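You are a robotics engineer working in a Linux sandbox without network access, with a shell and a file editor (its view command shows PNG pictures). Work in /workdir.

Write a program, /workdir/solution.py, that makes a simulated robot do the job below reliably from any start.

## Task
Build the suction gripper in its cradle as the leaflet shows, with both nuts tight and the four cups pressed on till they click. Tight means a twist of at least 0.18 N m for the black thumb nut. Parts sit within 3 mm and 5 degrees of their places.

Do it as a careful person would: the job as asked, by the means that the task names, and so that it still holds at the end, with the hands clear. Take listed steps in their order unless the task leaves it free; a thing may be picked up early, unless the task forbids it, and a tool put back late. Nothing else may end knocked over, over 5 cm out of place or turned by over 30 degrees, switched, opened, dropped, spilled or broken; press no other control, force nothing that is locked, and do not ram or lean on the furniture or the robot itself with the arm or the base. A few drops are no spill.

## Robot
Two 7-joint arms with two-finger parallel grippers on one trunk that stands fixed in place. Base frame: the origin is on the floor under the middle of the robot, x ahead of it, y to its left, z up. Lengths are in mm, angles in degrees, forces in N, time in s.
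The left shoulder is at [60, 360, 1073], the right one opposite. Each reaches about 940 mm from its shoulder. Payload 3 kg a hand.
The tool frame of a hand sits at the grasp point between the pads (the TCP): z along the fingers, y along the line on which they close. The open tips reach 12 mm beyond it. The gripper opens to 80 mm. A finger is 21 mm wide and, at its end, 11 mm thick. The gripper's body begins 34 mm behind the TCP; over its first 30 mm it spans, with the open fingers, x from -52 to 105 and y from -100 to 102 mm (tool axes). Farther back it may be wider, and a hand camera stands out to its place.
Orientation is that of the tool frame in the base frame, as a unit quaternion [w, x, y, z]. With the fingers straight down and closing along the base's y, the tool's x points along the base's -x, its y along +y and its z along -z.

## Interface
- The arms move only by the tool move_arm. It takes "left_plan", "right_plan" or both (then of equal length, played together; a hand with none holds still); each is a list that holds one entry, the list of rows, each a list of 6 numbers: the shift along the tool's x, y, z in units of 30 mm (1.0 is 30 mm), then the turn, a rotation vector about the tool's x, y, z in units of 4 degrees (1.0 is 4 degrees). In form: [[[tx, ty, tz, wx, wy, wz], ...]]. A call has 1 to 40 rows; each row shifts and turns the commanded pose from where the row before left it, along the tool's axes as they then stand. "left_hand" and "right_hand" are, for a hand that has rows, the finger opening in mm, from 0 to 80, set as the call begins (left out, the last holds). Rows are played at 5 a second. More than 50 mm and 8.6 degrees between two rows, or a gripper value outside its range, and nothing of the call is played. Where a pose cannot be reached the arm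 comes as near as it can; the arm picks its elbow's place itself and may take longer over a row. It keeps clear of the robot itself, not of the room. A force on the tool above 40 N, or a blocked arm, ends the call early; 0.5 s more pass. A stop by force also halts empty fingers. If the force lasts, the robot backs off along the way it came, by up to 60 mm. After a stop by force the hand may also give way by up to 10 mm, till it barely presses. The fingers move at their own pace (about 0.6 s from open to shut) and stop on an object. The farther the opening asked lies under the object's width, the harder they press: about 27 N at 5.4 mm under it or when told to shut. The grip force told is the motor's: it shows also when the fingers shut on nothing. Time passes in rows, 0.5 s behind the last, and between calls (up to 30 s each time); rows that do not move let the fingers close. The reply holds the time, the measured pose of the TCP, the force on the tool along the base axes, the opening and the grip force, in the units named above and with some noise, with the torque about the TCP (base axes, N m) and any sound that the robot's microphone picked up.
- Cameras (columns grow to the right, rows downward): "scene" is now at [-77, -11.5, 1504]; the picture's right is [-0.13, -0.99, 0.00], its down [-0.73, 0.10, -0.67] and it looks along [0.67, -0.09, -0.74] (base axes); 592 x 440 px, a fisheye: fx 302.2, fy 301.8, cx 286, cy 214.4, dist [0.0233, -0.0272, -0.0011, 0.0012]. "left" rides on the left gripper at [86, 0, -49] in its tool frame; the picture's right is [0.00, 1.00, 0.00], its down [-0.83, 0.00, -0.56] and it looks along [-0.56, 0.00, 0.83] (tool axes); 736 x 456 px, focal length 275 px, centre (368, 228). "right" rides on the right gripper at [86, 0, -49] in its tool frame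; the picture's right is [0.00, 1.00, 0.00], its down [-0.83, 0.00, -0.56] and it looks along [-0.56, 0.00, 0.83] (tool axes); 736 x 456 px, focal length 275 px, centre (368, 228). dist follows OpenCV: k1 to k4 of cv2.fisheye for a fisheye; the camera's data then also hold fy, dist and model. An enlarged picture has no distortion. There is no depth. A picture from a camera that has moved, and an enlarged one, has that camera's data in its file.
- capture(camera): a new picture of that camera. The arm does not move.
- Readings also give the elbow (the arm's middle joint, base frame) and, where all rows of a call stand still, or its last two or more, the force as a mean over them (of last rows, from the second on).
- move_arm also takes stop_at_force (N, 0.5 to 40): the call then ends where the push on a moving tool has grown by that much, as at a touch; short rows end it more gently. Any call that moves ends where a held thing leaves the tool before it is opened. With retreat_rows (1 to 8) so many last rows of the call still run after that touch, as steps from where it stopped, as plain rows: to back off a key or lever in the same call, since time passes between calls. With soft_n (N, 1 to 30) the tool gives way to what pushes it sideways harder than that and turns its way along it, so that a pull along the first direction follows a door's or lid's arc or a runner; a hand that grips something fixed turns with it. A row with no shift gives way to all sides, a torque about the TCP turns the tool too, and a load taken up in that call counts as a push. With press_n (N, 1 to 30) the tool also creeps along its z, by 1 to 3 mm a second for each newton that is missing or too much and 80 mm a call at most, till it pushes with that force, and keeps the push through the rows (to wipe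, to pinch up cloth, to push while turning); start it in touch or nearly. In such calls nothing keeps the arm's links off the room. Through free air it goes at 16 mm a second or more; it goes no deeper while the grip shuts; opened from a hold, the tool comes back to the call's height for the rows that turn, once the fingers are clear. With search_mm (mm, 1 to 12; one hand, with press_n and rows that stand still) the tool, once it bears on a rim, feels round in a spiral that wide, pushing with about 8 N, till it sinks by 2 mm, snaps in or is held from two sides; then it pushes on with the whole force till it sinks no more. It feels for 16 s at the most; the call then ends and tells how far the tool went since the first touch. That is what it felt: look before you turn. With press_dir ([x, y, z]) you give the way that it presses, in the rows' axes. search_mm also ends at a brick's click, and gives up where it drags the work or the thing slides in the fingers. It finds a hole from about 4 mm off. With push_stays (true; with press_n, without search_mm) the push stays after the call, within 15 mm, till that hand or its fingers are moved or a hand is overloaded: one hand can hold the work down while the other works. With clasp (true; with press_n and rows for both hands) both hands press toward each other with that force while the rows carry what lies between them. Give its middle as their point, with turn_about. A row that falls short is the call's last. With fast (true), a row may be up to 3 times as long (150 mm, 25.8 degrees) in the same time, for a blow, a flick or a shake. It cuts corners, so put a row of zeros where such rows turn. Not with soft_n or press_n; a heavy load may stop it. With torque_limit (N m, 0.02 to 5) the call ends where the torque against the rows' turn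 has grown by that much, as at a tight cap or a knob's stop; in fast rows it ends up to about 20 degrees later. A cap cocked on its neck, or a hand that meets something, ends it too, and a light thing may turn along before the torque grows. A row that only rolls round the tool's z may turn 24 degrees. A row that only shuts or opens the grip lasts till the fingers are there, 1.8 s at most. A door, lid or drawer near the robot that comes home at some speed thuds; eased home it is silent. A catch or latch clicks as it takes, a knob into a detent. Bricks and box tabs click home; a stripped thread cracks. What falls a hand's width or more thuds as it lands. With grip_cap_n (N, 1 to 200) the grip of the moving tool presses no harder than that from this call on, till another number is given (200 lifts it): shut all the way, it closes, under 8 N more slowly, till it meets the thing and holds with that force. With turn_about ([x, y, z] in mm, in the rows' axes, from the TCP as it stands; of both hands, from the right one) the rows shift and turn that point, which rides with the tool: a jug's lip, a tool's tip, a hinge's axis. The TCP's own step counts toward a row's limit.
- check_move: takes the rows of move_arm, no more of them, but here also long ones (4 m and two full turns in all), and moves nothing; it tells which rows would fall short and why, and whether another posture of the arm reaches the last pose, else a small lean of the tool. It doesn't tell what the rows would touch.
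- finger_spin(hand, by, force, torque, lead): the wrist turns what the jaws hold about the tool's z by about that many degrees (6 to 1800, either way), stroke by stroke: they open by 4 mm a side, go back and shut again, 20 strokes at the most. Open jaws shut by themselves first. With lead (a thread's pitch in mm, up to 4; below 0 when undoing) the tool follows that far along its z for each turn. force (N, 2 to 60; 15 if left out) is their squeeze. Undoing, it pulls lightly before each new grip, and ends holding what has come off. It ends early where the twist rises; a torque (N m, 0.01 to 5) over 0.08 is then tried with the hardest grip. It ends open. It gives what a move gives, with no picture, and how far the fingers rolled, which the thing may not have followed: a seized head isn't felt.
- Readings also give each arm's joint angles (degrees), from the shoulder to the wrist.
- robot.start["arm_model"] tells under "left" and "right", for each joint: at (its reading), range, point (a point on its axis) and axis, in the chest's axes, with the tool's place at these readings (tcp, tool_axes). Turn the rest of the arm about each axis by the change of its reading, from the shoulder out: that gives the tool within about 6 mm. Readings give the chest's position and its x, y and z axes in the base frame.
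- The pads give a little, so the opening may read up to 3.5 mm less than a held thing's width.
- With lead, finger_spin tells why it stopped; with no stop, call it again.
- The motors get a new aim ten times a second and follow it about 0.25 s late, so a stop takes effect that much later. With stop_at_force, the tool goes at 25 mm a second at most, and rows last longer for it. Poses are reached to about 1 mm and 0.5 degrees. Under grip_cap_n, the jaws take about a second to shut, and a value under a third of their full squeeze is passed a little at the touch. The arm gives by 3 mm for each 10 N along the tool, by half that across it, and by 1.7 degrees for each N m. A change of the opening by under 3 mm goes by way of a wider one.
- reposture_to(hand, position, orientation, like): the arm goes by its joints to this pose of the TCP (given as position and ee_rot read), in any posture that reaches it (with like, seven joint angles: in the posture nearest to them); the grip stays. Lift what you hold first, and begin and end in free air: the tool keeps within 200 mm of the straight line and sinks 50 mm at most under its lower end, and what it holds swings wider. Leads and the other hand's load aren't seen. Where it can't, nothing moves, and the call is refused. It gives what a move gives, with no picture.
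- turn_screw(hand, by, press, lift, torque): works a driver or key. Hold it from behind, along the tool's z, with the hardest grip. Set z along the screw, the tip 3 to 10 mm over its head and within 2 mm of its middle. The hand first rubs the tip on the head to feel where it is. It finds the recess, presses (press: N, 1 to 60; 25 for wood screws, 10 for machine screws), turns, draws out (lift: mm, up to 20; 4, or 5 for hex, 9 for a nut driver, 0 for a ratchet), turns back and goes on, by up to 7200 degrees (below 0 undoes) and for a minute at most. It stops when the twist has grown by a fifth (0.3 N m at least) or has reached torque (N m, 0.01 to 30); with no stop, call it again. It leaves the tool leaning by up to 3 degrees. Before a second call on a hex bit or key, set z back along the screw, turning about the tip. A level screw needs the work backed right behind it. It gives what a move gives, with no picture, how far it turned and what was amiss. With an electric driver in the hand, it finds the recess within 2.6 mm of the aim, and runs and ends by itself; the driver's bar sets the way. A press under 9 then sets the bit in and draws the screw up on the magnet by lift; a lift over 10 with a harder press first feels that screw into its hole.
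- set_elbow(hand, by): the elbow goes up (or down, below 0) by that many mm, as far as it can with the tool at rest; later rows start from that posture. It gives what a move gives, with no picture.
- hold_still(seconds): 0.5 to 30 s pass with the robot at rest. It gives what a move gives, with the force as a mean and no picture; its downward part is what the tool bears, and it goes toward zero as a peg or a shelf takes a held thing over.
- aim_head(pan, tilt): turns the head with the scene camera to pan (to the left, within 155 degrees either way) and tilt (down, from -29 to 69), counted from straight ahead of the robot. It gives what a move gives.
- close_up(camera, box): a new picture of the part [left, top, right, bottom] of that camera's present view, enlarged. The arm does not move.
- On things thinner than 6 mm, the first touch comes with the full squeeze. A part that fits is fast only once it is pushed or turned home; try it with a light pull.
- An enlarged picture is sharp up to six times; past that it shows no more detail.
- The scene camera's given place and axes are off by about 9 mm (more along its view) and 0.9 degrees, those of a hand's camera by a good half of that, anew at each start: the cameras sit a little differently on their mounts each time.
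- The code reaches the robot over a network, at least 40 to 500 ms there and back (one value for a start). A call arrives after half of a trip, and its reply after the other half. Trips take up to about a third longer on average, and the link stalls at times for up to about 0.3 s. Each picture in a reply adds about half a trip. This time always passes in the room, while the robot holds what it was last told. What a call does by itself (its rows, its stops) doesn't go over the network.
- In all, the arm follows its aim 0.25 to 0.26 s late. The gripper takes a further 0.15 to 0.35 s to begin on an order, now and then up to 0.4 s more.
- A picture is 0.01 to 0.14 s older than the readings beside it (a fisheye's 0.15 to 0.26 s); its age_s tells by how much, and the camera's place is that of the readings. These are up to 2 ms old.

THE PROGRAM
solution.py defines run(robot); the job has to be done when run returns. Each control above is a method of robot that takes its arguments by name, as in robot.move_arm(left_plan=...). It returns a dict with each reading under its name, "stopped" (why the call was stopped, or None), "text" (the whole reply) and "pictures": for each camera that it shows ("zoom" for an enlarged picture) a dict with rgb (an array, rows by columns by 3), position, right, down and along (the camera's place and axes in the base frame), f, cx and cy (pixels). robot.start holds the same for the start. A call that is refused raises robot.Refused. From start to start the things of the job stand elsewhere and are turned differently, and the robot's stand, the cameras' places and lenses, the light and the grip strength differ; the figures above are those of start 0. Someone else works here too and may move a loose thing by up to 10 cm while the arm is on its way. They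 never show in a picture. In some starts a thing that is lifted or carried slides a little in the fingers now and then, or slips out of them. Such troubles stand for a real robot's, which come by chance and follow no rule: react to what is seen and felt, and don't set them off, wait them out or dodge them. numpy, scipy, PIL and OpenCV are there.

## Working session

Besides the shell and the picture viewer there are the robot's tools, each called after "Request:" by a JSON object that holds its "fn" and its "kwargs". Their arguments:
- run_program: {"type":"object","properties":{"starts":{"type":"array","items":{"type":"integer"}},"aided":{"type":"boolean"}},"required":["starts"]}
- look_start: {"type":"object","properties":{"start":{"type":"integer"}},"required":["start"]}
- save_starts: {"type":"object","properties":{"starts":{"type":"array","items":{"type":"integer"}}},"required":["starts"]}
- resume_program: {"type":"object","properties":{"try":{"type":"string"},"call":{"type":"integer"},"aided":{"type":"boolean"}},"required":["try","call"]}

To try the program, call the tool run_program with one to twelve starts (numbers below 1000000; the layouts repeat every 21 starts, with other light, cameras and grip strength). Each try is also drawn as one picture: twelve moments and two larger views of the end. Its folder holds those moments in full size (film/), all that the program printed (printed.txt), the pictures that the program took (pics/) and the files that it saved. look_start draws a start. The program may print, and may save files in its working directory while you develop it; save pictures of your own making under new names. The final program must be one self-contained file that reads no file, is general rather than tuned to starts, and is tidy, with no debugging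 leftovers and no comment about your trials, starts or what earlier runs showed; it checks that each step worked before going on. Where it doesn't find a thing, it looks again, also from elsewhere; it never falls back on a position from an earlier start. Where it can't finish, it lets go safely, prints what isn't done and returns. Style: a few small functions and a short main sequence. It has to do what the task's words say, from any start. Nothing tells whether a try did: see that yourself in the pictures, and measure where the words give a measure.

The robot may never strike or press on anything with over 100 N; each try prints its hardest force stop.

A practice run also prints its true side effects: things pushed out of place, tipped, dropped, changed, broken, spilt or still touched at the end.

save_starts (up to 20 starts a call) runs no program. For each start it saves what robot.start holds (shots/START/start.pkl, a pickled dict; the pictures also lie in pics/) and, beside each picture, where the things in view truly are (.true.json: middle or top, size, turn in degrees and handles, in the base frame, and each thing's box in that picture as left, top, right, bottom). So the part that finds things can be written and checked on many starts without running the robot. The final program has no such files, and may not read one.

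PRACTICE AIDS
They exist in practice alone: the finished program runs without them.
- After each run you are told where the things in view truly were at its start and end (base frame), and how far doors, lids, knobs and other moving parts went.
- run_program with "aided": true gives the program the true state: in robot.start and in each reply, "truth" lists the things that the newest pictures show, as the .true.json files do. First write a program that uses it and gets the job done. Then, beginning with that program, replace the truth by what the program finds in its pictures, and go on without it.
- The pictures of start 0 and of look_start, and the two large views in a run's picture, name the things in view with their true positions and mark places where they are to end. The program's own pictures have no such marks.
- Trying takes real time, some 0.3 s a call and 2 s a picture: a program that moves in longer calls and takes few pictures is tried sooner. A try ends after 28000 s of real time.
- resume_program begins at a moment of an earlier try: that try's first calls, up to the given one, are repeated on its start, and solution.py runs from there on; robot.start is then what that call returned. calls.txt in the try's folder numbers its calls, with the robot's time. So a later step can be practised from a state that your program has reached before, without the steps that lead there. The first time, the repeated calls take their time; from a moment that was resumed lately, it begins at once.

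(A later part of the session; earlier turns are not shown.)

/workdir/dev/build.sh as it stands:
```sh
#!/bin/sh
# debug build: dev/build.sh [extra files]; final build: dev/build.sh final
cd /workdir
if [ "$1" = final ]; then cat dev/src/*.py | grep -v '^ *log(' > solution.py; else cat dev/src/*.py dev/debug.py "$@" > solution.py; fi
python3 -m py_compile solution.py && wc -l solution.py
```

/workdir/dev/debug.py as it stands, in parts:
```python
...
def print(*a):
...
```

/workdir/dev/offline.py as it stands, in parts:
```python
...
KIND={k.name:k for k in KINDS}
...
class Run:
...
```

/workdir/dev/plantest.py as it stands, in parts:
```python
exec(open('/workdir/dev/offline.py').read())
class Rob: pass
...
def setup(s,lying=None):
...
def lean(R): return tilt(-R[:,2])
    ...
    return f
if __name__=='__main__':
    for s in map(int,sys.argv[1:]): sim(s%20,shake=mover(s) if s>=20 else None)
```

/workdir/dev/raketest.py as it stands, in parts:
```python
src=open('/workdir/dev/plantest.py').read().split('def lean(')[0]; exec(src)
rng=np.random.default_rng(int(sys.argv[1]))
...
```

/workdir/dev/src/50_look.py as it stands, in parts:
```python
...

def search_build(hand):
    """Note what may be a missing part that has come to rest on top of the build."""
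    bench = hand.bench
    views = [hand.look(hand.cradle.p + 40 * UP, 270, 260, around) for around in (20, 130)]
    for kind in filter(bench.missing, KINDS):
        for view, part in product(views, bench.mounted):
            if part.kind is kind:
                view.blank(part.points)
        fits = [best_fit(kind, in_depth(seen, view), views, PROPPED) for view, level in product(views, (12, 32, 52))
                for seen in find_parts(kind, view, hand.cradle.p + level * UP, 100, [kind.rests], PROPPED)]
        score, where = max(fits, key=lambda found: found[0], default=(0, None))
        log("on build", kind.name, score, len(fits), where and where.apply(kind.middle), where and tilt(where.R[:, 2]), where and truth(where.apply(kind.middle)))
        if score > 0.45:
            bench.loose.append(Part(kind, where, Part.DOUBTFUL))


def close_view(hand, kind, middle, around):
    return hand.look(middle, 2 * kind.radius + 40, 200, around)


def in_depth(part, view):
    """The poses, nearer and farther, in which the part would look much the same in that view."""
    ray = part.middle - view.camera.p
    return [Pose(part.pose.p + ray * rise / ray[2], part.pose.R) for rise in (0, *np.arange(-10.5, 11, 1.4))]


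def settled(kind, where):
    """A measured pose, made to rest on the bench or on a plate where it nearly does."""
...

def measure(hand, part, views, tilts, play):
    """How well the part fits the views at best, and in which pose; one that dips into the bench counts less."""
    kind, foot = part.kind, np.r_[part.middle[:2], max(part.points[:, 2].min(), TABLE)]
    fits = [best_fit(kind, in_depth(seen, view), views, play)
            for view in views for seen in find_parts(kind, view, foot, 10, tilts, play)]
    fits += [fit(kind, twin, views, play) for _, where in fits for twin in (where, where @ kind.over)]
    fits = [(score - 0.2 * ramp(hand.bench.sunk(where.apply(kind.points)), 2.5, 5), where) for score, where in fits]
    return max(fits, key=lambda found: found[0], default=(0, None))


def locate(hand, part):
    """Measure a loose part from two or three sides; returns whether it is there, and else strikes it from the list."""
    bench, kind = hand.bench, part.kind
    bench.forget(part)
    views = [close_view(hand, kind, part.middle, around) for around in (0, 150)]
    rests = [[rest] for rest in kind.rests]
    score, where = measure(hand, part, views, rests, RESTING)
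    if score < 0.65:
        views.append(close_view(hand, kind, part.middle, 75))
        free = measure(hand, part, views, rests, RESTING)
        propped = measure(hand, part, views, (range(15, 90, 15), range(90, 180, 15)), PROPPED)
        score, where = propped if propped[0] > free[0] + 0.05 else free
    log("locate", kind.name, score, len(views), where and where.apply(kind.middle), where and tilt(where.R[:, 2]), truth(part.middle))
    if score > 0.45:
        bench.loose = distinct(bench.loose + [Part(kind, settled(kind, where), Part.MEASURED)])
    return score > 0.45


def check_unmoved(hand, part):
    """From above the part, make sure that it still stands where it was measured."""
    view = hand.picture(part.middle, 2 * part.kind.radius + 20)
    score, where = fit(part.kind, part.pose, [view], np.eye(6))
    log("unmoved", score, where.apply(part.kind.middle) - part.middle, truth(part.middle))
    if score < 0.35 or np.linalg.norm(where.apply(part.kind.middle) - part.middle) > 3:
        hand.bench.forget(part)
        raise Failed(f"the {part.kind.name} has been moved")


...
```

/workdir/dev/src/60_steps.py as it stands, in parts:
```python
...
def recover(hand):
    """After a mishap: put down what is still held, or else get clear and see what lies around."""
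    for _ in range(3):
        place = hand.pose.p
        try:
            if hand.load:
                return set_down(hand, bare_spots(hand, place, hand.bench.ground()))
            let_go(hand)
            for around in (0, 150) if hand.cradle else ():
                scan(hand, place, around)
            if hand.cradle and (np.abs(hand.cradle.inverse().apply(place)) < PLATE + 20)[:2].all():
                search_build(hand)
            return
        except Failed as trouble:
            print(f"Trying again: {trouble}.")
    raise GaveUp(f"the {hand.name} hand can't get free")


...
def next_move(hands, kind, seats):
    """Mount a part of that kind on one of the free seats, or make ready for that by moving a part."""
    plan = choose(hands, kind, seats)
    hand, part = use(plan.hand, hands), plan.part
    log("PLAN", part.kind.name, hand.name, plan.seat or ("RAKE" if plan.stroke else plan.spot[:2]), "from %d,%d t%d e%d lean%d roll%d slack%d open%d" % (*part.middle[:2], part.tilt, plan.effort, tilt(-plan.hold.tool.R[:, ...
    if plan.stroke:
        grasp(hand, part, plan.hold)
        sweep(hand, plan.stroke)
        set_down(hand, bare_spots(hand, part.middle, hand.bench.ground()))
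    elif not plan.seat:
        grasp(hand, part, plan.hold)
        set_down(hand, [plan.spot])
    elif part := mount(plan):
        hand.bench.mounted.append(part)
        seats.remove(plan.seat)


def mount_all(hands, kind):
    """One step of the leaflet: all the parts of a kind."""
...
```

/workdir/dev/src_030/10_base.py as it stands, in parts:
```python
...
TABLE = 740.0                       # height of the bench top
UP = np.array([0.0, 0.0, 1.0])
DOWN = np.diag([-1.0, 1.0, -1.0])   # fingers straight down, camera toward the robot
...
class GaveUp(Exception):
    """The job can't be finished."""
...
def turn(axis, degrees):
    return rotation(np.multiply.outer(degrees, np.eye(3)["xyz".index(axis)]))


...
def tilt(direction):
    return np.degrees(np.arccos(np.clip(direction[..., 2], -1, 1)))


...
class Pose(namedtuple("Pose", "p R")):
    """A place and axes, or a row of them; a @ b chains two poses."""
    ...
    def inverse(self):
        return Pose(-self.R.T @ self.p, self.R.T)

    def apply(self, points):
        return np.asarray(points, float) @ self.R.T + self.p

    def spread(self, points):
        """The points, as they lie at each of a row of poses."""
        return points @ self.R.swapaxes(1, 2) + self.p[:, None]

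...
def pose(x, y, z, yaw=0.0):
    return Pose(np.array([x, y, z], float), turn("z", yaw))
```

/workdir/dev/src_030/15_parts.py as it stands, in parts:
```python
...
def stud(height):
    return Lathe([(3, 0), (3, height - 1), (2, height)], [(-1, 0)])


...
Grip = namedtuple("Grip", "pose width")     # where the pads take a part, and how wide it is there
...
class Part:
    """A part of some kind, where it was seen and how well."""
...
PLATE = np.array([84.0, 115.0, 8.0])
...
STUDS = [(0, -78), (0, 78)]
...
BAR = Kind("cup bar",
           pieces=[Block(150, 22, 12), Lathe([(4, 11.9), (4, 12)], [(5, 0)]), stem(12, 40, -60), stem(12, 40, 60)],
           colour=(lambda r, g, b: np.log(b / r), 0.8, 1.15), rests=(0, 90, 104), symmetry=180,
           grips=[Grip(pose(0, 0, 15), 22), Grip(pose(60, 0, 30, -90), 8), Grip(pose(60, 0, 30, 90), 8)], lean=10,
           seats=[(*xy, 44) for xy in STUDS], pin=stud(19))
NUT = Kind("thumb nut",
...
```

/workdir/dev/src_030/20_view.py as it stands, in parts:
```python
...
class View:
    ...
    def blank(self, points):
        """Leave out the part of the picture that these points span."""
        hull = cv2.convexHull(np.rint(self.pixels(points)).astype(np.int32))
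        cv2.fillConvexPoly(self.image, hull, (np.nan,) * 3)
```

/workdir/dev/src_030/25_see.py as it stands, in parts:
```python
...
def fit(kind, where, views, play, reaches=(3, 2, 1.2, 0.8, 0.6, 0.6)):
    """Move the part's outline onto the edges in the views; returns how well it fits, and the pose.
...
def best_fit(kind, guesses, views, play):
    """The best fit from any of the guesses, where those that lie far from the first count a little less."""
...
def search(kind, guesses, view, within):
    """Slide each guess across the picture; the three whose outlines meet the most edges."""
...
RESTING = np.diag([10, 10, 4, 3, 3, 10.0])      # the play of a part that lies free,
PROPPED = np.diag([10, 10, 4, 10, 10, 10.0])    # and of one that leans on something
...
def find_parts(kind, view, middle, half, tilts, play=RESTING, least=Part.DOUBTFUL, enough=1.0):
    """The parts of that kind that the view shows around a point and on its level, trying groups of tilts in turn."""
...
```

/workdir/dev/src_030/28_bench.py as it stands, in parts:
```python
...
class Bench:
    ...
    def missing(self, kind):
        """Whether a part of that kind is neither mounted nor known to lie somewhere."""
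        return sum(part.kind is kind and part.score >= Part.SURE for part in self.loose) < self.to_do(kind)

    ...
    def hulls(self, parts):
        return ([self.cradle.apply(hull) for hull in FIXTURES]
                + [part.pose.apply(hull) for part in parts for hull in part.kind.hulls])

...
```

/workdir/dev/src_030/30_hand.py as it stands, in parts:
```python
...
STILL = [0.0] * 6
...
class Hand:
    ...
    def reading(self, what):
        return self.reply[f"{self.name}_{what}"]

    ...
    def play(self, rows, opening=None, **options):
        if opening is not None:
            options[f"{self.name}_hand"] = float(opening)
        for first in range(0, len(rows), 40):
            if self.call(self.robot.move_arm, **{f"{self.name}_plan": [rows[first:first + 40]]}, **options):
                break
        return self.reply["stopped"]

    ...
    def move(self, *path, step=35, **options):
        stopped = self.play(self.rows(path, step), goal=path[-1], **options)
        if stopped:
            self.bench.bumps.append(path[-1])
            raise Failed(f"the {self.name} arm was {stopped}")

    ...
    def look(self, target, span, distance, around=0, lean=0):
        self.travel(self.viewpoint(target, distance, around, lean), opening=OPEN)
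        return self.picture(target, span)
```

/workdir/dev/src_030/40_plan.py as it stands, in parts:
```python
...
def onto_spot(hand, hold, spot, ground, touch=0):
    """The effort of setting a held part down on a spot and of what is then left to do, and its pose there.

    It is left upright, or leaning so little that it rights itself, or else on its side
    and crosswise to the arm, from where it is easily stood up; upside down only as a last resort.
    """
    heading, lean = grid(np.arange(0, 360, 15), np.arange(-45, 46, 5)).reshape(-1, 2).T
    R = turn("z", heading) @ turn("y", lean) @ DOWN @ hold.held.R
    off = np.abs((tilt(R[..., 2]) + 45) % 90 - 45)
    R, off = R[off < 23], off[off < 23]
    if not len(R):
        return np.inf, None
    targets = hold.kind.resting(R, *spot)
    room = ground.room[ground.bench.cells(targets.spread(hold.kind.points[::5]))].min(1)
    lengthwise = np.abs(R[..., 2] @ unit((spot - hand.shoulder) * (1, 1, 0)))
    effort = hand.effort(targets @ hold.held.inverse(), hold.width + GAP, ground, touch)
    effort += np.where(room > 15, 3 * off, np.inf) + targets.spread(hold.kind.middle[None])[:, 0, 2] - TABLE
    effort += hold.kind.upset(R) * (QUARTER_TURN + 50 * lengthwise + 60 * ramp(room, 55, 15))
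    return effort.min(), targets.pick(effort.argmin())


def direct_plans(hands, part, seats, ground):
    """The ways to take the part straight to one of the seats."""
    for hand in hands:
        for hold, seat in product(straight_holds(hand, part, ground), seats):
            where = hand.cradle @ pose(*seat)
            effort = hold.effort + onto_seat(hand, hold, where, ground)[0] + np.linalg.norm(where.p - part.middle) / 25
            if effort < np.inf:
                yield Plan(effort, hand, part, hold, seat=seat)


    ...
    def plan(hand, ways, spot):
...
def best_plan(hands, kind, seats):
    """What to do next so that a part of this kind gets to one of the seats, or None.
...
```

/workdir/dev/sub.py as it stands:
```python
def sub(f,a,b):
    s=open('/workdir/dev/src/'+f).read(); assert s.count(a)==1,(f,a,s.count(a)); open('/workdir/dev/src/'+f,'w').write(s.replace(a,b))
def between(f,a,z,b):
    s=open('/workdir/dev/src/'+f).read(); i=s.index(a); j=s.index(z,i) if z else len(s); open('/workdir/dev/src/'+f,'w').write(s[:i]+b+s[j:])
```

```bash
cd /workdir; for d in runs/032_*; do grep -H "on build" $d/log.txt | sed 's/runs.032_start//; s/.log.txt: *[0-9]* c[0-9]*//; s/\[w[0-9]* r[0-9]* u[0-9]*\]//; s/  */ /g'; done; echo; sed -n '/PLAN thumb nut left \[612/,/CHAOS/p' runs/032_start132/log.txt | sed 's/ c[0-9]* \(p[0-9]*\) \[w[0-9]* r[0-9]* u[0-9]*\]/ \1/' | cut -c1-150 | head -30;  sed -n '/PLAN thumb nut right \[ 636/,/PLAN sleeve/p' runs/032_start137/log.txt | sed 's/ c[0-9]* \(p[0-9]*\) \[w[0-9]* r[0-9]* u[0-9]*\]/ \1/' | grep -E "PLAN|locate|Trying|set down" | cut -c1-150 | head -20
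```

```text
132 p76 on build cup bar 0.62 6 [751.62 -31.22 795.27] 93.57 T:bar 752,-4,800 t90
132 p122 on build thumb nut 0.63 37 [752.18 73.63 784.94] 1.10 T:nut 752,74,792 t180
132 p165 on build thumb nut 0.45 36 [773.8 86.39 802.73] 48.02 T:bar 748,124,804 t0
132 p225 on build cup 0 0 None None None
133 p144 on build cup bar 0.54 6 [ 702.56 -152.69 804.92] 2.38 T:bar 702,-152,776 t180
134 p69 on build cup bar 0.43 6 [707.47 -94.69 805.09] 93.91 T:bar 706,-104,776 t180
136 p114 on build thumb nut 0.50 44 [700.49 -34.3 806.46] 49.85 T:bar 714,-66,804 t0
137 p112 on build thumb nut 0.68 35 [719.83 -83.14 786.13] 0.31 T:nut 720,-83,792 t180
138 p69 on build cup bar 0.48 12 [710.39 116.06 803.18] 1.62 T:bar 711,116,776 t180
139 p69 on build cup bar 0.63 9 [ 713.38 -137.66 804.24] 0.32 T:bar 714,-137,804 t0
139 p98 on build cup bar 0.37 6 [698.1 -28.5 802.72] 4.89 T:bar 703,-30,776 t170
140 p88 on build thumb nut 0.83 28 [725.38 88.29 804.83] 2.90 T:nut 726,88,805 t3
140 p112 on build thumb nut 0.51 23 [738.48 -40.03 788.46] 49.09 T:bar 713,-66,804 t0
141 p81 on build thumb nut 0.43 29 [687.83 82.21 767.68] 50.39 T:bar 714,90,804 t0
142 p66 on build cup bar 0.59 6 [751.19 157.61 804.17] 1.42 T:bar 751,157,776 t180
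142 p129 on build cup bar 0.64 6 [750.97 157.29 803.59] 1.18 T:bar 751,157,776 t180
143 p78 on build cup bar 0.57 6 [711.06 127.41 802.52] 1.49 T:bar 711,127,776 t180

1390 p135 PLAN thumb nut left [612.  40.] from 752,73 t0 e57 lean3 roll-7 slack56 open45
1406 p136 unmoved 0.72 [-0.2   0.06  0.29] T:nut 752,74,792 t180
1411 p136 grasp [-0.59 -0.27 -0.29] None
1413 p136 shut 26.60 28.70 [0.10 0.10 0.40]
1424 p136 set down [612.  40. 740.] [-0.55  0.44 -2.68] 3.00 None
1448 p139 locate thumb nut 0.62 3 [610.76  40.98 747.43] 178.05 T:nut 611,41,748 t180
1484 p139 PLAN thumb nut right [ 684. -176.] from 610,40 t178 e417 lean45 roll69 slack135 open45
1491 p140 unmoved 0.73 [ 0.2   0.03 -0.05] T:nut 611,41,748 t180
1496 p140 grasp [ 1.05 -0.16  0.58] None
1498 p140 shut 26.90 29.10 [0.30 0.30 0.30]
1511 p140 set down [ 684. -176.  740.] [0.76 0.9  1.12] 110.00 stopped
1527 p142 locate thumb nut 0.70 2 [ 697.91 -176.52  754.64] 89.03 T:nut 698,-177,754 t90
1527 p142 PLAN thumb nut right [ 684. -128.] from 697,-176 t89 e124 lean45 roll35 slack130 open45
1546 p143 unmoved 0.70 [-0.15  0.01  0.07] T:nut 698,-177,754 t90
1550 p143 grasp [-0.52 -0.61  0.24] None
1552 p143 Trying again: the thumb nut has left the fingers.
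1595 p148 locate thumb nut 0.64 3 [ 723.8  -258.15  748.27] 178.30 T:nut 724,-258,748 t180
1595 p148 PLAN thumb nut right [ 684. -200.] from 723,-258 t178 e432 lean28 roll-84 slack176 open45
1624 p149 unmoved 0.61 [-0.31  0.06 -0.61] T:nut 724,-258,748 t180
1629 p149 grasp [-0.4  -0.54 -0.68] None
1630 p149 shut 26.30 29.30 [0.10 0.30 1.00]
1640 p149 set down [ 684. -200.  740.] [-0.47 -0.3   1.12] 105.00 stopped
1656 p151 locate thumb nut 0.69 2 [ 690.15 -194.39  754.25] 90.24 T:nut 690,-195,754 t90
1656 p151 PLAN thumb nut right [ 684. -152.] from 690,-194 t90 e271 lean0 roll48 slack140 open45
1678 p152 unmoved 0.76 [ 0.21 -0.04  0.41] T:nut 690,-195,754 t90
1682 p152 grasp [0.24 0.34 0.74] None
1685 p152 shut 26.60 28.80 [0.20 0.20 0.60]
1691 p152 set down [ 684. -152.  740.] [ 0.18 -0.2   0.09] 90.00 stopped
1707 p154 locate thumb nut 0.70 2 [ 684.19 -151.93  755.6 ] 90.45 T:nut 683,-152,754 t90
1707 p154 PLAN thumb nut right [ 660. -176.] from 684,-151 t90 e132 lean30 roll42 slack126 open45
1025 p95 PLAN thumb nut right [ 636. -296.] from 808,-257 t0 e104 lean30 roll52 slack40 open45
1040 p96 Trying again: the hand met something beside the thumb nut.
1055 p98 PLAN thumb nut right [ 660. -248.] from 808,-257 t0 e105 lean30 roll22 slack65 open45
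1070 p99 Trying again: the hand met something beside the thumb nut.
1085 p101 PLAN thumb nut right [ 660. -248.] from 808,-257 t0 e139 lean20 roll-127 slack26 open45
1117 p102 set down [ 660. -248.  740.] [-0.27 -0.07 -0.1 ] 0.00 stopped
1133 p104 locate thumb nut 0.82 2 [ 660.09 -247.74  747.95] 0.22 T:nut 660,-248,748 t0
1133 p104 PLAN thumb nut right (0,-78,56) from 660,-247 t0 e5 lean0 roll4 slack181 open45
1178 p108 Trying again: the thumb nut has left the fingers.
1266 p117 locate thumb nut 0.41 3 [ 771.86 -141.77  762.1 ] 109.70 T:cup 754,-236,756 t0
1294 p120 locate thumb nut 0.38 3 [ 712.6  -153.02  757.28] 49.46 T:bar 713,-137,804 t0
1320 p123 locate thumb nut 0.21 3 [ 651.76 -137.23  757.53] 89.27 T:bar 713,-137,804 t0
1344 p126 locate thumb nut 0 3 None None T:cup 754,-236,756 t0
1358 p128 locate thumb nut 0.70 2 [719.67 -82.91 786.06] 0.49 T:nut 720,-83,792 t180
1358 p128 PLAN thumb nut right [ 636. -248.] from 719,-82 t0 e33 lean0 roll7 slack84 open45
1406 p129 set down [ 636. -248.  740.] [-0.57 -0.77 -2.71] 0.00 None
1431 p132 locate thumb nut 0.66 3 [ 639.74 -251.28  748.31] 177.12 T:nut 640,-251,748 t180
1431 p132 PLAN thumb nut right [ 588. -320.] from 639,-251 t177 e411 lean32 roll64 slack151 open45
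1481 p133 set down [ 588. -320.  740.] [-0.1  -0.15  0.45] 105.00 stopped
1498 p135 locate thumb nut 0.79 2 [ 581.99 -317.42  753.97] 90.05 T:nut 583,-317,754 t90
```

```bash
cd /workdir; python3 - <<'E'
import sys; sys.path.insert(0,'/workdir/dev')
from sub import *
between('50_look.py','def search_build(hand):','def close_view(','')
sub('60_steps.py','''            if hand.cradle and (np.abs(hand.cradle.inverse().apply(place)) < PLATE + 20)[:2].all():
                search_build(hand)
''','')
between('50_look.py','def measure(hand, part, views, tilts, play):','    fits += [fit(kind, twin','''def measure(hand, kind, views, foot, half, tilts, play):
    """The best fit of a part that rests around a point, and its pose; one that dips into the bench counts less."""
    fits = [best_fit(kind, in_depth(seen, view), views, play)
            for view in views for seen in find_parts(kind, view, foot, half, tilts, play)]
''')
between('50_look.py','    rests = [[rest] for rest in kind.rests]','    log("locate"','''    foot = np.r_[part.middle[:2], max(part.pose.apply(kind.hulls[0])[:, 2].min(), TABLE)]
    rests = [[rest] for rest in kind.rests]
    score, where = measure(hand, kind, views, foot, 10, rests, RESTING)
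    if score < 0.65:
        views.append(close_view(hand, kind, part.middle, 75))
        free = measure(hand, kind, views, foot, 10, rests, RESTING)
        propped = measure(hand, kind, views, foot, 10, (range(15, 90, 15), range(90, 180, 15)), PROPPED)
        score, where = propped if propped[0] > free[0] + 0.05 else free
''')
sub('50_look.py','''def check_unmoved(hand, part):''','''def search_build(hand, kind):
    """Look for a part of that kind that has come to rest on top of the build."""
    views = [hand.look(hand.cradle.p + 40 * UP, 270, 260, around) for around in (20, 130)]
    for view, part in product(views, hand.bench.mounted):
        if part.kind is kind:
            view.blank(part.points)
    score, where = max((measure(hand, kind, views, hand.cradle.p + level * UP, 100, [kind.rests], PROPPED)
                        for level in (32, 52)), key=lambda found: found[0])
    log("on build", kind.name, score, where and where.apply(kind.middle), where and tilt(where.R[:, 2]), where and truth(where.apply(kind.middle)))
    if score > 0.55:
        hand.bench.loose.append(Part(kind, where))


def check_unmoved(hand, part):''')
sub('60_steps.py','''        hand.bench.mounted.append(part)
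        seats.remove(plan.seat)
''','''        hand.bench.mounted.append(part)
        seats.remove(plan.seat)
    elif hand.bench.missing(kind):
        search_build(hand, kind)
''')
sub('40_plan.py','''    """The ways to take the part straight to one of the seats."""
    for hand in hands:
''','''    """The ways to take the part straight to one of the seats; there are none from the top of the build."""
    for hand in hands if part.points[:, 2].min() < TABLE + 15 else ():
''')
sub('40_plan.py','''    R = turn("z", heading) @ turn("y", lean) @ DOWN @ hold.held.R
''','''    topple = 20 * (hold.kind is BAR and hold.held.R[2, 2] > 0.75)       # it must not stay standing on its stems
    R = turn("z", heading) @ turn("y", lean) @ turn("x", topple) @ DOWN @ hold.held.R
''')
sub('15_parts.py','''           grips=[Grip(pose(0, 0, 15), 22), Grip(pose(60, 0, 30, -90), 8), Grip(pose(60, 0, 30, 90), 8)], lean=10,
           seats=[(*xy, 44) for xy in STUDS], pin=stud(19))''','''           grips=[Grip(pose(0, 0, 15), 22), Grip(pose(60, 0, 30, -90), 8), Grip(pose(60, 0, 30, 90), 8),
                  Grip(Pose(np.array([37, 0, -1]), DOWN), 22)], lean=10,
           seats=[(*xy, 44) for xy in STUDS], pin=stud(19))''')
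E
cat > dev/buildtest.py <<'E'
# replay search_build (and the plan) offline: dev/buildtest.py RUN...
exec(open('/workdir/dev/plantest.py').read().split("if __name__")[0])
import re
log=lambda *a: print('   ',*[('%.2f'%x if isinstance(x,float) else x) for x in a],flush=True)
truth=lambda p:''
for r in sys.argv[1:]:
    R_=Run(r); L=open(R_.d+'/log.txt').read().split('\n'); s=int(r.split('start')[1])%21
    for i,l in enumerate(L):
        m=re.search(r' p(\d+) .*on build (cup bar|thumb nut|sleeve|cup) ',l)
        if not m: continue
        n,k=int(m[1]),KIND[m[2]]; views=[R_.view(n-1),R_.view(n)]
        b,hands=setup(s%20); h=hands[0]; b.cradle=views[0].cradle; b.loose=[]
        for x in hands: x.cradle=b.cradle
        for l2 in L[:i]:
            q=re.search(r'on_pin (cup bar|thumb nut|sleeve|cup) ([\d.]+) \[([^\]]*)\]',l2)
            if q and float(q[2])>.45: b.mounted.append(Part(KIND[q[1]],b.cradle@pose(*map(float,q[3].split()))))
        it=iter(views); h.look=lambda *a: next(it)
        print(r,n,l[l.find('T:'):],flush=True); t0=time.time(); search_build(h,k); t1=time.time()
        for p in b.loose:
            b.loose=[p:=Part(k,settled(k,p.pose),1.0)]
            pl=best_plan(hands,k,k.seats)
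            print('      %.0fs %.0fs'%(t1-t0,time.time()-t1),pl and (pl.hand.name,pl.spot,pl.hold.width,round(lean(pl.hold.tool.R)),round(pl.effort),pl.hold.held.p),flush=True)
E
export OMP_NUM_THREADS=1; (python3 dev/buildtest.py 032_start132 032_start133 032_start134 032_start136 032_start137 > /tmp/a.txt 2>&1 &); python3 dev/buildtest.py 032_start138 032_start139 032_start140 032_start141 032_start142 032_start143; sleep 15; cat /tmp/a.txt
```

```text
032_start138 69 T:bar 711,116,776 t180
    on build cup bar 0.71 [710.26 115.17 775.74] 177.83 
      8s 8s ('right', array([ 636., -176.,  740.]), 22, 45, 439, array([-22.69,   0.  ,  29.63]))
032_start139 69 T:bar 714,-137,804 t0
    on build cup bar 0.68 [ 713.43 -137.38  776.  ] 179.20 
      6s 8s ('left', array([660., 160., 740.]), 22, 45, 439, array([-22.69,   0.  ,  29.63]))
032_start139 98 T:bar 703,-30,776 t170
    on build cup bar 0.50 [700.95 -28.04 774.29] 173.88 
032_start140 88 T:nut 726,88,805 t3
    on build thumb nut 0.83 [725.39  88.29 804.83] 2.90 
      17s 2s ('left', array([636., 208., 740.]), 27, 0, 10, array([ 0.,  0., 17.]))
032_start140 112 T:bar 713,-66,804 t0
    on build thumb nut 0.51 [738.48 -40.03 788.46] 49.09 
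032_start141 81 T:bar 714,90,804 t0
    on build thumb nut 0.43 [733.53  53.86 801.11] 49.84 
032_start142 66 T:bar 751,157,776 t180
    on build cup bar 0.83 [750.95 156.89 776.27] 178.63 
      5s 8s ('left', array([588., 160., 740.]), 22, 30, 516, array([-34.36,   0.  , -14.48]))
032_start142 129 T:bar 751,157,776 t180
    on build cup bar 0.85 [750.76 157.6  775.76] 179.14 
      4s 8s ('left', array([588., 160., 740.]), 22, 30, 516, array([-34.36,   0.  , -14.48]))
032_start143 78 T:bar 711,127,776 t180
    on build cup bar 0.82 [711.11 126.84 775.08] 178.53 
      4s 9s ('right', array([ 636., -152.,  740.]), 22, 45, 440, array([-22.69,   0.  ,  29.63]))
032_start132 76 T:bar 752,-4,800 t90
    on build cup bar 0.67 [749.75  -3.28 796.6 ] 86.48 
      4s 4s ('right', array([ 612., -128.,  740.]), 8, 26, 167, array([ 26.82, -60.  ,  20.24]))
032_start132 122 T:nut 752,74,792 t180
    on build thumb nut 0.63 [752.18  73.63 784.94] 1.10 
      18s 1s ('left', array([708., 232., 740.]), 27, 0, 22, array([ 0.,  0., 17.]))
032_start132 165 T:bar 748,124,804 t0
    on build thumb nut 0.45 [773.8   86.39 802.73] 48.02 
032_start132 225 e
    on build cup 0 None None None
032_start133 144 T:bar 702,-152,776 t180
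    on build cup bar 0.76 [ 703.14 -151.61  777.28] 177.19 
      5s 8s ('right', array([ 636., -344.,  740.]), 22, 40, 702, array([-31.52,   0.  , -20.  ]))
032_start134 69 T:bar 706,-104,776 t180
    on build cup bar 0.43 [707.47 -94.69 805.09] 93.91 
032_start136 114 T:bar 714,-66,804 t0
    on build thumb nut 0.49 [737.78 -39.36 790.49] 51.14 
032_start137 112 T:nut 720,-83,792 t180
    on build thumb nut 0.68 [719.83 -83.13 786.14] 0.36 
      19s 9s ('right', array([ 612., -248.,  740.]), 27, 0, 33, array([ 0.,  0., 25.]))
```

```bash
cd /workdir; python3 - <<'E'
import sys; sys.path.insert(0,'/workdir/dev')
from sub import *
sub('50_look.py','''    score, where = max((measure(hand, kind, views, hand.cradle.p + level * UP, 100, [kind.rests], PROPPED)
''','''    rests = [[rest] for rest in kind.rests]
    score, where = max((measure(hand, kind, views, hand.cradle.p + level * UP, 100, rests, PROPPED)
''')
sub('40_plan.py','''    effort += np.where(room > 15, 3 * off, np.inf) + targets.spread(hold.kind.middle[None])[:, 0, 2] - TABLE
''','''    height = targets.spread(hold.kind.middle[None])[:, 0, 2] - TABLE
    effort += np.where((room > 15) & (height < 55), 3 * off + height, np.inf)
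''')
E
export OMP_NUM_THREADS=1; (python3 dev/buildtest.py 032_start132 032_start133 032_start134 032_start136 032_start137 > /tmp/a.txt 2>&1 &); python3 dev/buildtest.py 032_start138 032_start139 032_start140 032_start141 032_start142 032_start143; sleep 15; cat /tmp/a.txt
```

```text
032_start138 69 T:bar 711,116,776 t180
    on build cup bar 0.71 [710.26 115.17 775.74] 177.83 
      23s 7s ('right', array([ 636., -176.,  740.]), 22, 45, 631, array([-22.69,   0.  ,  29.63]))
032_start139 69 T:bar 714,-137,804 t0
    on build cup bar 0.68 [ 713.43 -137.38  776.  ] 179.20 
      15s 7s ('left', array([588., 112., 740.]), 22, 45, 682, array([-22.69,   0.  ,  29.63]))
032_start139 98 T:bar 703,-30,776 t170
    on build cup bar 0.69 [701.89 -30.28 776.48] 170.41 
      9s 6s ('left', array([612., 184., 740.]), 22, 37, 639, array([-29.63,   0.  , -22.69]))
032_start140 88 T:nut 726,88,805 t3
    on build thumb nut 0.83 [725.39  88.29 804.83] 2.90 
      20s 2s ('left', array([636., 208., 740.]), 27, 0, 10, array([ 0.,  0., 17.]))
032_start140 112 T:bar 713,-66,804 t0
    on build thumb nut 0.52 [704.5  107.52 812.35] 99.77 
032_start141 81 T:bar 714,90,804 t0
    on build thumb nut 0.44 [682.88 -41.36 800.44] 51.23 
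032_start142 66 T:bar 751,157,776 t180
    on build cup bar 0.83 [750.95 156.89 776.27] 178.63 
      9s 6s ('right', array([588., 184., 740.]), 22, 20, 690, array([-33.45,   0.  ,  16.29]))
032_start142 129 T:bar 751,157,776 t180
    on build cup bar 0.85 [750.76 157.6  775.76] 179.13 
      11s 7s ('right', array([588., 184., 740.]), 22, 20, 708, array([-33.45,   0.  ,  16.29]))
032_start143 78 T:bar 711,127,776 t180
    on build cup bar 0.82 [711.11 126.84 775.08] 178.54 
      9s 7s ('right', array([ 612., -152.,  740.]), 22, 45, 651, array([-22.69,   0.  ,  29.63]))
032_start132 76 T:bar 752,-4,800 t90
    on build cup bar 0.67 [749.75  -3.28 796.59] 86.48 
      12s 6s ('right', array([ 612., -128.,  740.]), 8, 26, 167, array([ 26.82, -60.  ,  20.24]))
032_start132 122 T:nut 752,74,792 t180
    on build thumb nut 0.63 [752.18  73.63 784.94] 1.10 
      28s 1s ('left', array([708., 232., 740.]), 27, 0, 22, array([ 0.,  0., 17.]))
032_start132 165 T:bar 748,124,804 t0
    on build thumb nut 0.45 [773.81  86.39 802.74] 48.02 
032_start132 225 e
    on build cup 0 None None None
032_start133 144 T:bar 702,-152,776 t180
    on build cup bar 0.76 [ 703.14 -151.61  777.28] 177.19 
      9s 6s ('left', array([636., 136., 740.]), 22, 3, 901, array([-37.,   0.,   1.]))
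032_start134 69 T:bar 706,-104,776 t180
    on build cup bar 0.83 [ 706.52 -104.01  775.62] 179.07 
      10s 7s ('left', array([588., 160., 740.]), 22, 45, 694, array([-29.63,   0.  , -22.69]))
032_start136 114 T:bar 714,-66,804 t0
    on build thumb nut 0.49 [738.28 -39.37 790.46] 51.19 
032_start137 112 T:nut 720,-83,792 t180
    on build thumb nut 0.68 [719.83 -83.13 786.14] 0.36 
      24s 9s ('right', array([ 612., -248.,  740.]), 27, 0, 33, array([ 0.,  0., 25.]))
```

```bash
cd /workdir; python3 - <<'E'
import sys; sys.path.insert(0,'/workdir/dev')
from sub import *
sub('40_plan.py','''    topple = 20 * (hold.kind is BAR and hold.held.R[2, 2] > 0.75)       # it must not stay standing on its stems
''','''    topple = 20 * (hold.width == BAR.width and hold.held.R[2, 2] > 0)   # a bar must not stay standing on its stems
''')
E
export OMP_NUM_THREADS=1; (python3 dev/buildtest.py 032_start133 032_start134 032_start138 > /tmp/a.txt 2>&1 &); python3 dev/buildtest.py 032_start139 032_start142 032_start143; sleep 1; cat /tmp/a.txt
```

```text
032_start139 69 T:bar 714,-137,804 t0
    on build cup bar 0.68 [ 713.43 -137.38  776.  ] 179.20 
      15s 8s ('right', array([ 636., -320.,  740.]), 22, 1, 903, array([-37.,   0.,   1.]))
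032_start139 98 T:bar 703,-30,776 t170
    on build cup bar 0.69 [701.89 -30.28 776.48] 170.41 
      10s 7s ('left', array([636., 184., 740.]), 22, 12, 668, array([-36.09,   0.  ,  -9.02]))
032_start142 66 T:bar 751,157,776 t180
    on build cup bar 0.83 [750.95 156.89 776.27] 178.63 
      12s 8s ('right', array([588., 184., 740.]), 22, 20, 690, array([-33.45,   0.  ,  16.29]))
032_start142 129 T:bar 751,157,776 t180
    on build cup bar 0.85 [750.76 157.6  775.76] 179.13 
      13s 8s ('right', array([588., 184., 740.]), 22, 20, 708, array([-33.45,   0.  ,  16.29]))
032_start143 78 T:bar 711,127,776 t180
    on build cup bar 0.82 [711.11 126.84 775.08] 178.54 
      14s 9s ('left', array([636., 328., 740.]), 22, 10, 654, array([-36.9 ,   0.  ,  -3.82]))
032_start133 144 T:bar 702,-152,776 t180
    on build cup bar 0.76 [ 703.14 -151.61  777.28] 177.19 
      11s 7s ('left', array([636., 136., 740.]), 22, 3, 901, array([-37.,   0.,   1.]))
032_start134 69 T:bar 706,-104,776 t180
    on build cup bar 0.83 [ 706.52 -104.01  775.62] 179.07 
      10s 8s ('right', array([ 636., -320.,  740.]), 22, 10, 916, array([-36.9 ,   0.  ,  -3.82]))
032_start138 69 T:bar 711,116,776 t180
    on build cup bar 0.71 [710.26 115.17 775.74] 177.83 
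      24s 10s ('left', array([636., 328., 740.]), 22, 20, 666, array([-36.09,   0.  ,  -9.02]))
```

```bash
cd /workdir; cat > dev/exp/bardrop.py <<'E'

# experiment: let go of bars above the beam, and stop after the bars
_rng = np.random.default_rng()
_measure_load = measure_load
_chaos = dict(n=0, last=False)
LIMIT = 1700


def measure_load(hand):
    _measure_load(hand)
    _chaos["last"] = not _chaos["last"]
    if _chaos["last"] and _chaos["n"] < 2:
        _chaos["n"] += 1
        side = np.sign(hand.cradle.inverse().apply(hand.pose.p)[1])
        shift = np.array([_rng.uniform(-4, 4), -side * _rng.uniform(3, 7), -_rng.uniform(6, 13)])
        hand.move(Pose(hand.pose.p + shift, hand.pose.R), step=4)
        log("CHAOS drop", shift)
        hand.play([STILL] * 3, opening=min(80, hand.reading("opening") + 10))


_mount_all = mount_all


def mount_all(hands, kind):
    _mount_all(hands, kind)
    raise GaveUp("experiment: bars built")
E
dev/build.sh dev/exp/bardrop.py
```

```text
1617 solution.py
```

Request:
{"fn": "run_program", "kwargs": {"starts": [133,134,138,139,142,143,136], "aided": true}}

```text
start 133: the program ran to its end; ended at 1136 s after 294 calls; force stops 0; side effects: none; picture: runs/033_start133/film.png
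truly, at the start (base frame, mm): cup bar middle [677.0, 146.0, 760.0], turned 169.0 degrees; white sleeve middle [827.0, 235.0, 749.0], turned 94.0 degrees; white sleeve middle [827.0, 43.0, 749.0], turned 124.0 degrees; cup bar middle [684.0, -304.0, 760.0], turned -90.0 degrees; white sleeve middle [563.0, -93.0, 749.0], turned -71.0 degrees; white sleeve middle [875.0, 71.0, 749.0], turned -78.0 degrees; black thumb nut middle [744.0, 32.0, 748.0], turned 77.0 degrees; orange suction cup middle [623.0, -493.0, 756.0], turned -33.0 degrees; orange suction cup middle [834.0, -258.0, 756.0], turned -35.0 degrees; black thumb nut middle [650.0, -412.0, 748.0], turned 127.0 degrees; orange suction cup middle [921.0, -493.0, 756.0], turned -93.0 degrees; orange suction cup middle [860.0, -410.0, 753.0], turned 87.0 degrees; gripper beam middle [714.0, -129.0, 775.0], turned -90.0 degrees
truly, at the end (base frame, mm): cup bar middle [713.0, -53.0, 804.0], turned -90.0 degrees; white sleeve middle [827.0, 235.0, 749.0], turned 94.0 degrees; white sleeve middle [827.0, 43.0, 749.0], turned 124.0 degrees; cup bar middle [714.0, -209.0, 804.0], turned 90.0 degrees; white sleeve middle [563.0, -93.0, 749.0], turned -71.0 degrees; white sleeve middle [780.0, 304.0, 749.0], turned 41.0 degrees; black thumb nut middle [744.0, 32.0, 748.0], turned 77.0 degrees; orange suction cup middle [623.0, -493.0, 756.0], turned -33.0 degrees; orange suction cup middle [834.0, -258.0, 756.0], turned -35.0 degrees; black thumb nut middle [650.0, -412.0, 748.0], turned 127.0 degrees; orange suction cup middle [755.0, -537.0, 756.0], turned -77.0 degrees; orange suction cup middle [684.0, -703.0, 756.0], turned 84.0 degrees
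1130 c293 p107 [w1254 r713 u295] Not finished: experiment: bars built. Not yet mounted: 2 x thumb nut, 4 x sleeve, 4 x cup.

start 134: the program ran to its end; ended at 1065 s after 269 calls; force stops 0; side effects: none; picture: runs/033_start134/film.png
truly, at the start (base frame, mm): cup bar middle [621.0, 141.0, 760.0], turned 140.0 degrees; white sleeve middle [615.0, 44.0, 749.0], turned 31.0 degrees; white sleeve middle [848.0, 317.0, 749.0], turned 128.0 degrees; cup bar middle [623.0, -246.0, 760.0], turned -109.0 degrees; white sleeve middle [724.0, 108.0, 749.0], turned -158.0 degrees; white sleeve middle [571.0, 173.0, 749.0], turned 83.0 degrees; black thumb nut middle [641.0, 275.0, 748.0], turned 82.0 degrees; orange suction cup middle [602.0, -401.0, 756.0], turned -20.0 degrees; orange suction cup middle [816.0, -213.0, 756.0], turned 88.0 degrees; black thumb nut middle [919.0, -389.0, 748.0], turned 13.0 degrees; orange suction cup middle [743.0, -440.0, 756.0], turned -98.0 degrees; orange suction cup middle [878.0, -258.0, 756.0], turned -35.0 degrees; gripper beam middle [714.0, -59.0, 775.0], turned -90.0 degrees
truly, at the end (base frame, mm): cup bar middle [714.0, 20.0, 804.0], turned 90.0 degrees; white sleeve middle [615.0, 44.0, 749.0], turned 31.0 degrees; white sleeve middle [848.0, 317.0, 749.0], turned 128.0 degrees; cup bar middle [714.0, -136.0, 804.0], turned -89.0 degrees; white sleeve middle [724.0, 108.0, 749.0], turned -158.0 degrees; white sleeve middle [571.0, 173.0, 749.0], turned 83.0 degrees; black thumb nut middle [641.0, 275.0, 748.0], turned 82.0 degrees; orange suction cup middle [602.0, -401.0, 756.0], turned -20.0 degrees; orange suction cup middle [816.0, -213.0, 756.0], turned 88.0 degrees; black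 thumb nut middle [733.0, -536.0, 748.0], turned 27.0 degrees; orange suction cup middle [743.0, -440.0, 756.0], turned -98.0 degrees; orange suction cup middle [878.0, -258.0, 756.0], turned -35.0 degrees
1057 c268 p100 [w1123 r641 u271] Not finished: experiment: bars built. Not yet mounted: 2 x thumb nut, 4 x sleeve, 4 x cup.

start 138: the program ran to its end; ended at 1460 s after 391 calls; force stops 0; side effects: none; picture: runs/033_start138/film.png
truly, at the start (base frame, mm): cup bar middle [655.0, 440.0, 760.0], turned 31.0 degrees; white sleeve middle [549.0, 227.0, 749.0], turned -67.0 degrees; white sleeve middle [612.0, 176.0, 749.0], turned 164.0 degrees; cup bar middle [741.0, -113.0, 760.0], turned -72.0 degrees; white sleeve middle [781.0, 370.0, 757.0], turned -75.0 degrees; white sleeve middle [718.0, 241.0, 749.0], turned 18.0 degrees; black thumb nut middle [622.0, 270.0, 748.0], turned 117.0 degrees; orange suction cup middle [931.0, -205.0, 756.0], turned 126.0 degrees; orange suction cup middle [586.0, -58.0, 756.0], turned 172.0 degrees; black thumb nut middle [607.0, -207.0, 748.0], turned -84.0 degrees; orange suction cup middle [883.0, -122.0, 756.0], turned 49.0 degrees; orange suction cup middle [599.0, -301.0, 756.0], turned 75.0 degrees; gripper beam middle [714.0, 83.0, 775.0], turned -90.0 degrees
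truly, at the end (base frame, mm): cup bar middle [715.0, 161.0, 804.0], turned -90.0 degrees; white sleeve middle [549.0, 227.0, 749.0], turned -67.0 degrees; white sleeve middle [612.0, 176.0, 749.0], turned 164.0 degrees; cup bar middle [711.0, 26.0, 780.0], turned 93.0 degrees; white sleeve middle [781.0, 370.0, 757.0], turned -75.0 degrees; white sleeve middle [718.0, 241.0, 749.0], turned 18.0 degrees; black thumb nut middle [622.0, 270.0, 748.0], turned 117.0 degrees; orange suction cup middle [756.0, -345.0, 756.0], turned 5.0 degrees; orange suction cup middle [586.0, -58.0, 756.0], turned 172.0 degrees; black thumb nut middle [607.0, -207.0, 748.0], turned -84.0 degrees; orange suction cup middle [780.0, -440.0, 756.0], turned 79.0 degrees; orange suction cup middle [599.0, -301.0, 756.0], turned 75.0 degrees; gripper beam middle [714.0, 83.0, 775.0], turned -90.0 degrees
("RESURVEY" in l for l in _lines) > 2: raise SystemError("debug cap")
                                                                            ^^^^^^^^^^^^^^^^^^^^^^^^^^^^^^
SystemError: debug cap

start 139: the program ran to its end; ended at 1156 s after 297 calls; force stops 0; side effects: none; picture: runs/033_start139/film.png
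truly, at the start (base frame, mm): cup bar middle [641.0, 86.0, 760.0], turned -78.0 degrees; white sleeve middle [715.0, 336.0, 749.0], turned -65.0 degrees; white sleeve middle [598.0, 240.0, 749.0], turned -162.0 degrees; cup bar middle [723.0, -248.0, 760.0], turned -65.0 degrees; white sleeve middle [556.0, -15.0, 749.0], turned -48.0 degrees; white sleeve middle [913.0, 118.0, 749.0], turned -141.0 degrees; black thumb nut middle [675.0, 220.0, 748.0], turned 20.0 degrees; orange suction cup middle [608.0, -343.0, 756.0], turned -64.0 degrees; orange suction cup middle [863.0, -250.0, 756.0], turned 42.0 degrees; black thumb nut middle [579.0, -103.0, 748.0], turned 155.0 degrees; orange suction cup middle [668.0, -481.0, 756.0], turned 71.0 degrees; orange suction cup middle [842.0, -468.0, 756.0], turned -165.0 degrees; gripper beam middle [714.0, -59.0, 775.0], turned -90.0 degrees
truly, at the end (base frame, mm): cup bar middle [713.0, 19.0, 804.0], turned -90.0 degrees; white sleeve middle [715.0, 336.0, 749.0], turned -65.0 degrees; white sleeve middle [598.0, 240.0, 749.0], turned -162.0 degrees; cup bar middle [714.0, -138.0, 804.0], turned -90.0 degrees; white sleeve middle [556.0, -15.0, 749.0], turned -48.0 degrees; white sleeve middle [780.0, 400.0, 749.0], turned -21.0 degrees; black thumb nut middle [675.0, 220.0, 748.0], turned 20.0 degrees; orange suction cup middle [633.0, -430.0, 756.0], turned 99.0 degrees; orange suction cup middle [863.0, -250.0, 756.0], turned 42.0 degrees; black thumb nut middle [579.0, -103.0, 748.0], turned 155.0 degrees; orange suction cup middle [668.0, -481.0, 756.0], turned 71.0 degrees; orange suction cup middle [842.0, -468.0, 756.0], turned -165.0 degrees
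1148 c296 p106 [w1252 r734 u274] Not finished: experiment: bars built. Not yet mounted: 2 x thumb nut, 4 x sleeve, 4 x cup.

start 142: the program ran to its end; ended at 975 s after 256 calls; force stops 0; side effects: none; picture: runs/033_start142/film.png
truly, at the start (base frame, mm): cup bar middle [705.0, 480.0, 760.0], turned -40.0 degrees; white sleeve middle [688.0, 379.0, 749.0], turned -41.0 degrees; white sleeve middle [900.0, 270.0, 749.0], turned 113.0 degrees; cup bar middle [616.0, 13.0, 760.0], turned 12.0 degrees; white sleeve middle [852.0, 389.0, 757.0], turned 113.0 degrees; white sleeve middle [662.0, 303.0, 749.0], turned 35.0 degrees; black thumb nut middle [718.0, 289.0, 748.0], turned -133.0 degrees; orange suction cup middle [674.0, -127.0, 756.0], turned 0.0 degrees; orange suction cup middle [707.0, -65.0, 756.0], turned 157.0 degrees; black thumb nut middle [574.0, -75.0, 748.0], turned 93.0 degrees; orange suction cup middle [700.0, -282.0, 756.0], turned -83.0 degrees; orange suction cup middle [796.0, -282.0, 756.0], turned -119.0 degrees; gripper beam middle [749.0, 118.0, 775.0], turned -90.0 degrees
truly, at the end (base frame, mm): cup bar middle [749.0, 40.0, 804.0], turned 90.0 degrees; white sleeve middle [688.0, 379.0, 749.0], turned -41.0 degrees; white sleeve middle [900.0, 270.0, 749.0], turned 113.0 degrees; cup bar middle [749.0, 195.0, 804.0], turned -90.0 degrees; white sleeve middle [852.0, 389.0, 757.0], turned 113.0 degrees; white sleeve middle [662.0, 303.0, 749.0], turned 35.0 degrees; black thumb nut middle [718.0, 289.0, 748.0], turned -133.0 degrees; orange suction cup middle [674.0, -127.0, 756.0], turned 0.0 degrees; orange suction cup middle [707.0, -65.0, 756.0], turned 157.0 degrees; black thumb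 nut middle [574.0, -75.0, 748.0], turned 93.0 degrees; orange suction cup middle [700.0, -282.0, 756.0], turned -83.0 degrees; orange suction cup middle [796.0, -282.0, 756.0], turned -119.0 degrees
 967 c255 p97 [w1097 r636 u260] Not finished: experiment: bars built. Not yet mounted: 2 x thumb nut, 4 x sleeve, 4 x cup.

start 143: the program ran to its end; ended at 1292 s after 318 calls; force stops 0; side effects: none; picture: runs/033_start143/film.png
truly, at the start (base frame, mm): cup bar middle [649.0, 467.0, 760.0], turned 5.0 degrees; white sleeve middle [946.0, 421.0, 749.0], turned 157.0 degrees; white sleeve middle [820.0, 344.0, 757.0], turned 117.0 degrees; cup bar middle [600.0, -97.0, 760.0], turned -160.0 degrees; white sleeve middle [824.0, 197.0, 749.0], turned -27.0 degrees; white sleeve middle [587.0, 47.0, 749.0], turned -126.0 degrees; black thumb nut middle [563.0, 318.0, 748.0], turned 127.0 degrees; orange suction cup middle [565.0, -195.0, 756.0], turned -9.0 degrees; orange suction cup middle [849.0, -81.0, 756.0], turned 38.0 degrees; black thumb nut middle [695.0, -82.0, 748.0], turned 163.0 degrees; orange suction cup middle [760.0, -116.0, 756.0], turned 8.0 degrees; orange suction cup middle [646.0, -250.0, 756.0], turned 40.0 degrees; gripper beam middle [714.0, 83.0, 775.0], turned -90.0 degrees
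truly, at the end (base frame, mm): cup bar middle [712.0, 161.0, 804.0], turned 90.0 degrees; white sleeve middle [780.0, 471.0, 749.0], turned -98.0 degrees; white sleeve middle [820.0, 344.0, 757.0], turned 117.0 degrees; cup bar middle [715.0, 5.0, 804.0], turned 90.0 degrees; white sleeve middle [660.0, 304.0, 749.0], turned -70.0 degrees; white sleeve middle [587.0, 47.0, 749.0], turned -126.0 degrees; black thumb nut middle [563.0, 318.0, 748.0], turned 127.0 degrees; orange suction cup middle [565.0, -195.0, 756.0], turned -9.0 degrees; orange suction cup middle [780.0, -344.0, 756.0], turned 56.0 degrees; black thumb nut middle [695.0, -82.0, 748.0], turned 163.0 degrees; orange suction cup middle [760.0, -116.0, 756.0], turned 8.0 degrees; orange suction cup middle [646.0, -250.0, 756.0], turned 40.0 degrees
1285 c317 p111 [w1413 r803 u360] Not finished: experiment: bars built. Not yet mounted: 2 x thumb nut, 4 x sleeve, 4 x cup.

start 136: the program ran to its end; ended at 1361 s after 349 calls; force stops 0; side effects: none; picture: runs/033_start136/film.png
truly, at the start (base frame, mm): cup bar middle [608.0, 235.0, 760.0], turned 25.0 degrees; white sleeve middle [925.0, 287.0, 749.0], turned 115.0 degrees; white sleeve middle [679.0, 339.0, 749.0], turned -105.0 degrees; cup bar middle [639.0, -223.0, 760.0], turned 175.0 degrees; white sleeve middle [595.0, 131.0, 749.0], turned -146.0 degrees; white sleeve middle [728.0, 204.0, 749.0], turned 159.0 degrees; black thumb nut middle [760.0, 394.0, 748.0], turned 23.0 degrees; orange suction cup middle [564.0, -116.0, 756.0], turned 99.0 degrees; orange suction cup middle [919.0, -226.0, 756.0], turned 1.0 degrees; black thumb nut middle [557.0, -38.0, 748.0], turned 64.0 degrees; orange suction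 cup middle [832.0, -426.0, 756.0], turned -179.0 degrees; orange suction cup middle [556.0, -295.0, 756.0], turned -160.0 degrees; gripper beam middle [714.0, 12.0, 775.0], turned -90.0 degrees
truly, at the end (base frame, mm): cup bar middle [714.0, 91.0, 804.0], turned -90.0 degrees; white sleeve middle [756.0, 520.0, 749.0], turned -99.0 degrees; white sleeve middle [679.0, 339.0, 749.0], turned -105.0 degrees; cup bar middle [714.0, -65.0, 804.0], turned 90.0 degrees; white sleeve middle [595.0, 131.0, 749.0], turned -146.0 degrees; white sleeve middle [728.0, 204.0, 749.0], turned 159.0 degrees; black thumb nut middle [760.0, 394.0, 748.0], turned 23.0 degrees; orange suction cup middle [564.0, -116.0, 756.0], turned 99.0 degrees; orange suction cup middle [732.0, -417.0, 756.0], turned 32.0 degrees; black thumb nut middle [557.0, -38.0, 748.0], turned 64.0 degrees; orange suction cup middle [832.0, -426.0, 756.0], turned -179.0 degrees; orange suction cup middle [556.0, -295.0, 756.0], turned -160.0 degrees
1353 c348 p121 [w1396 r819 u322] Not finished: experiment: bars built. Not yet mounted: 2 x thumb nut, 4 x sleeve, 4 x cup.
```

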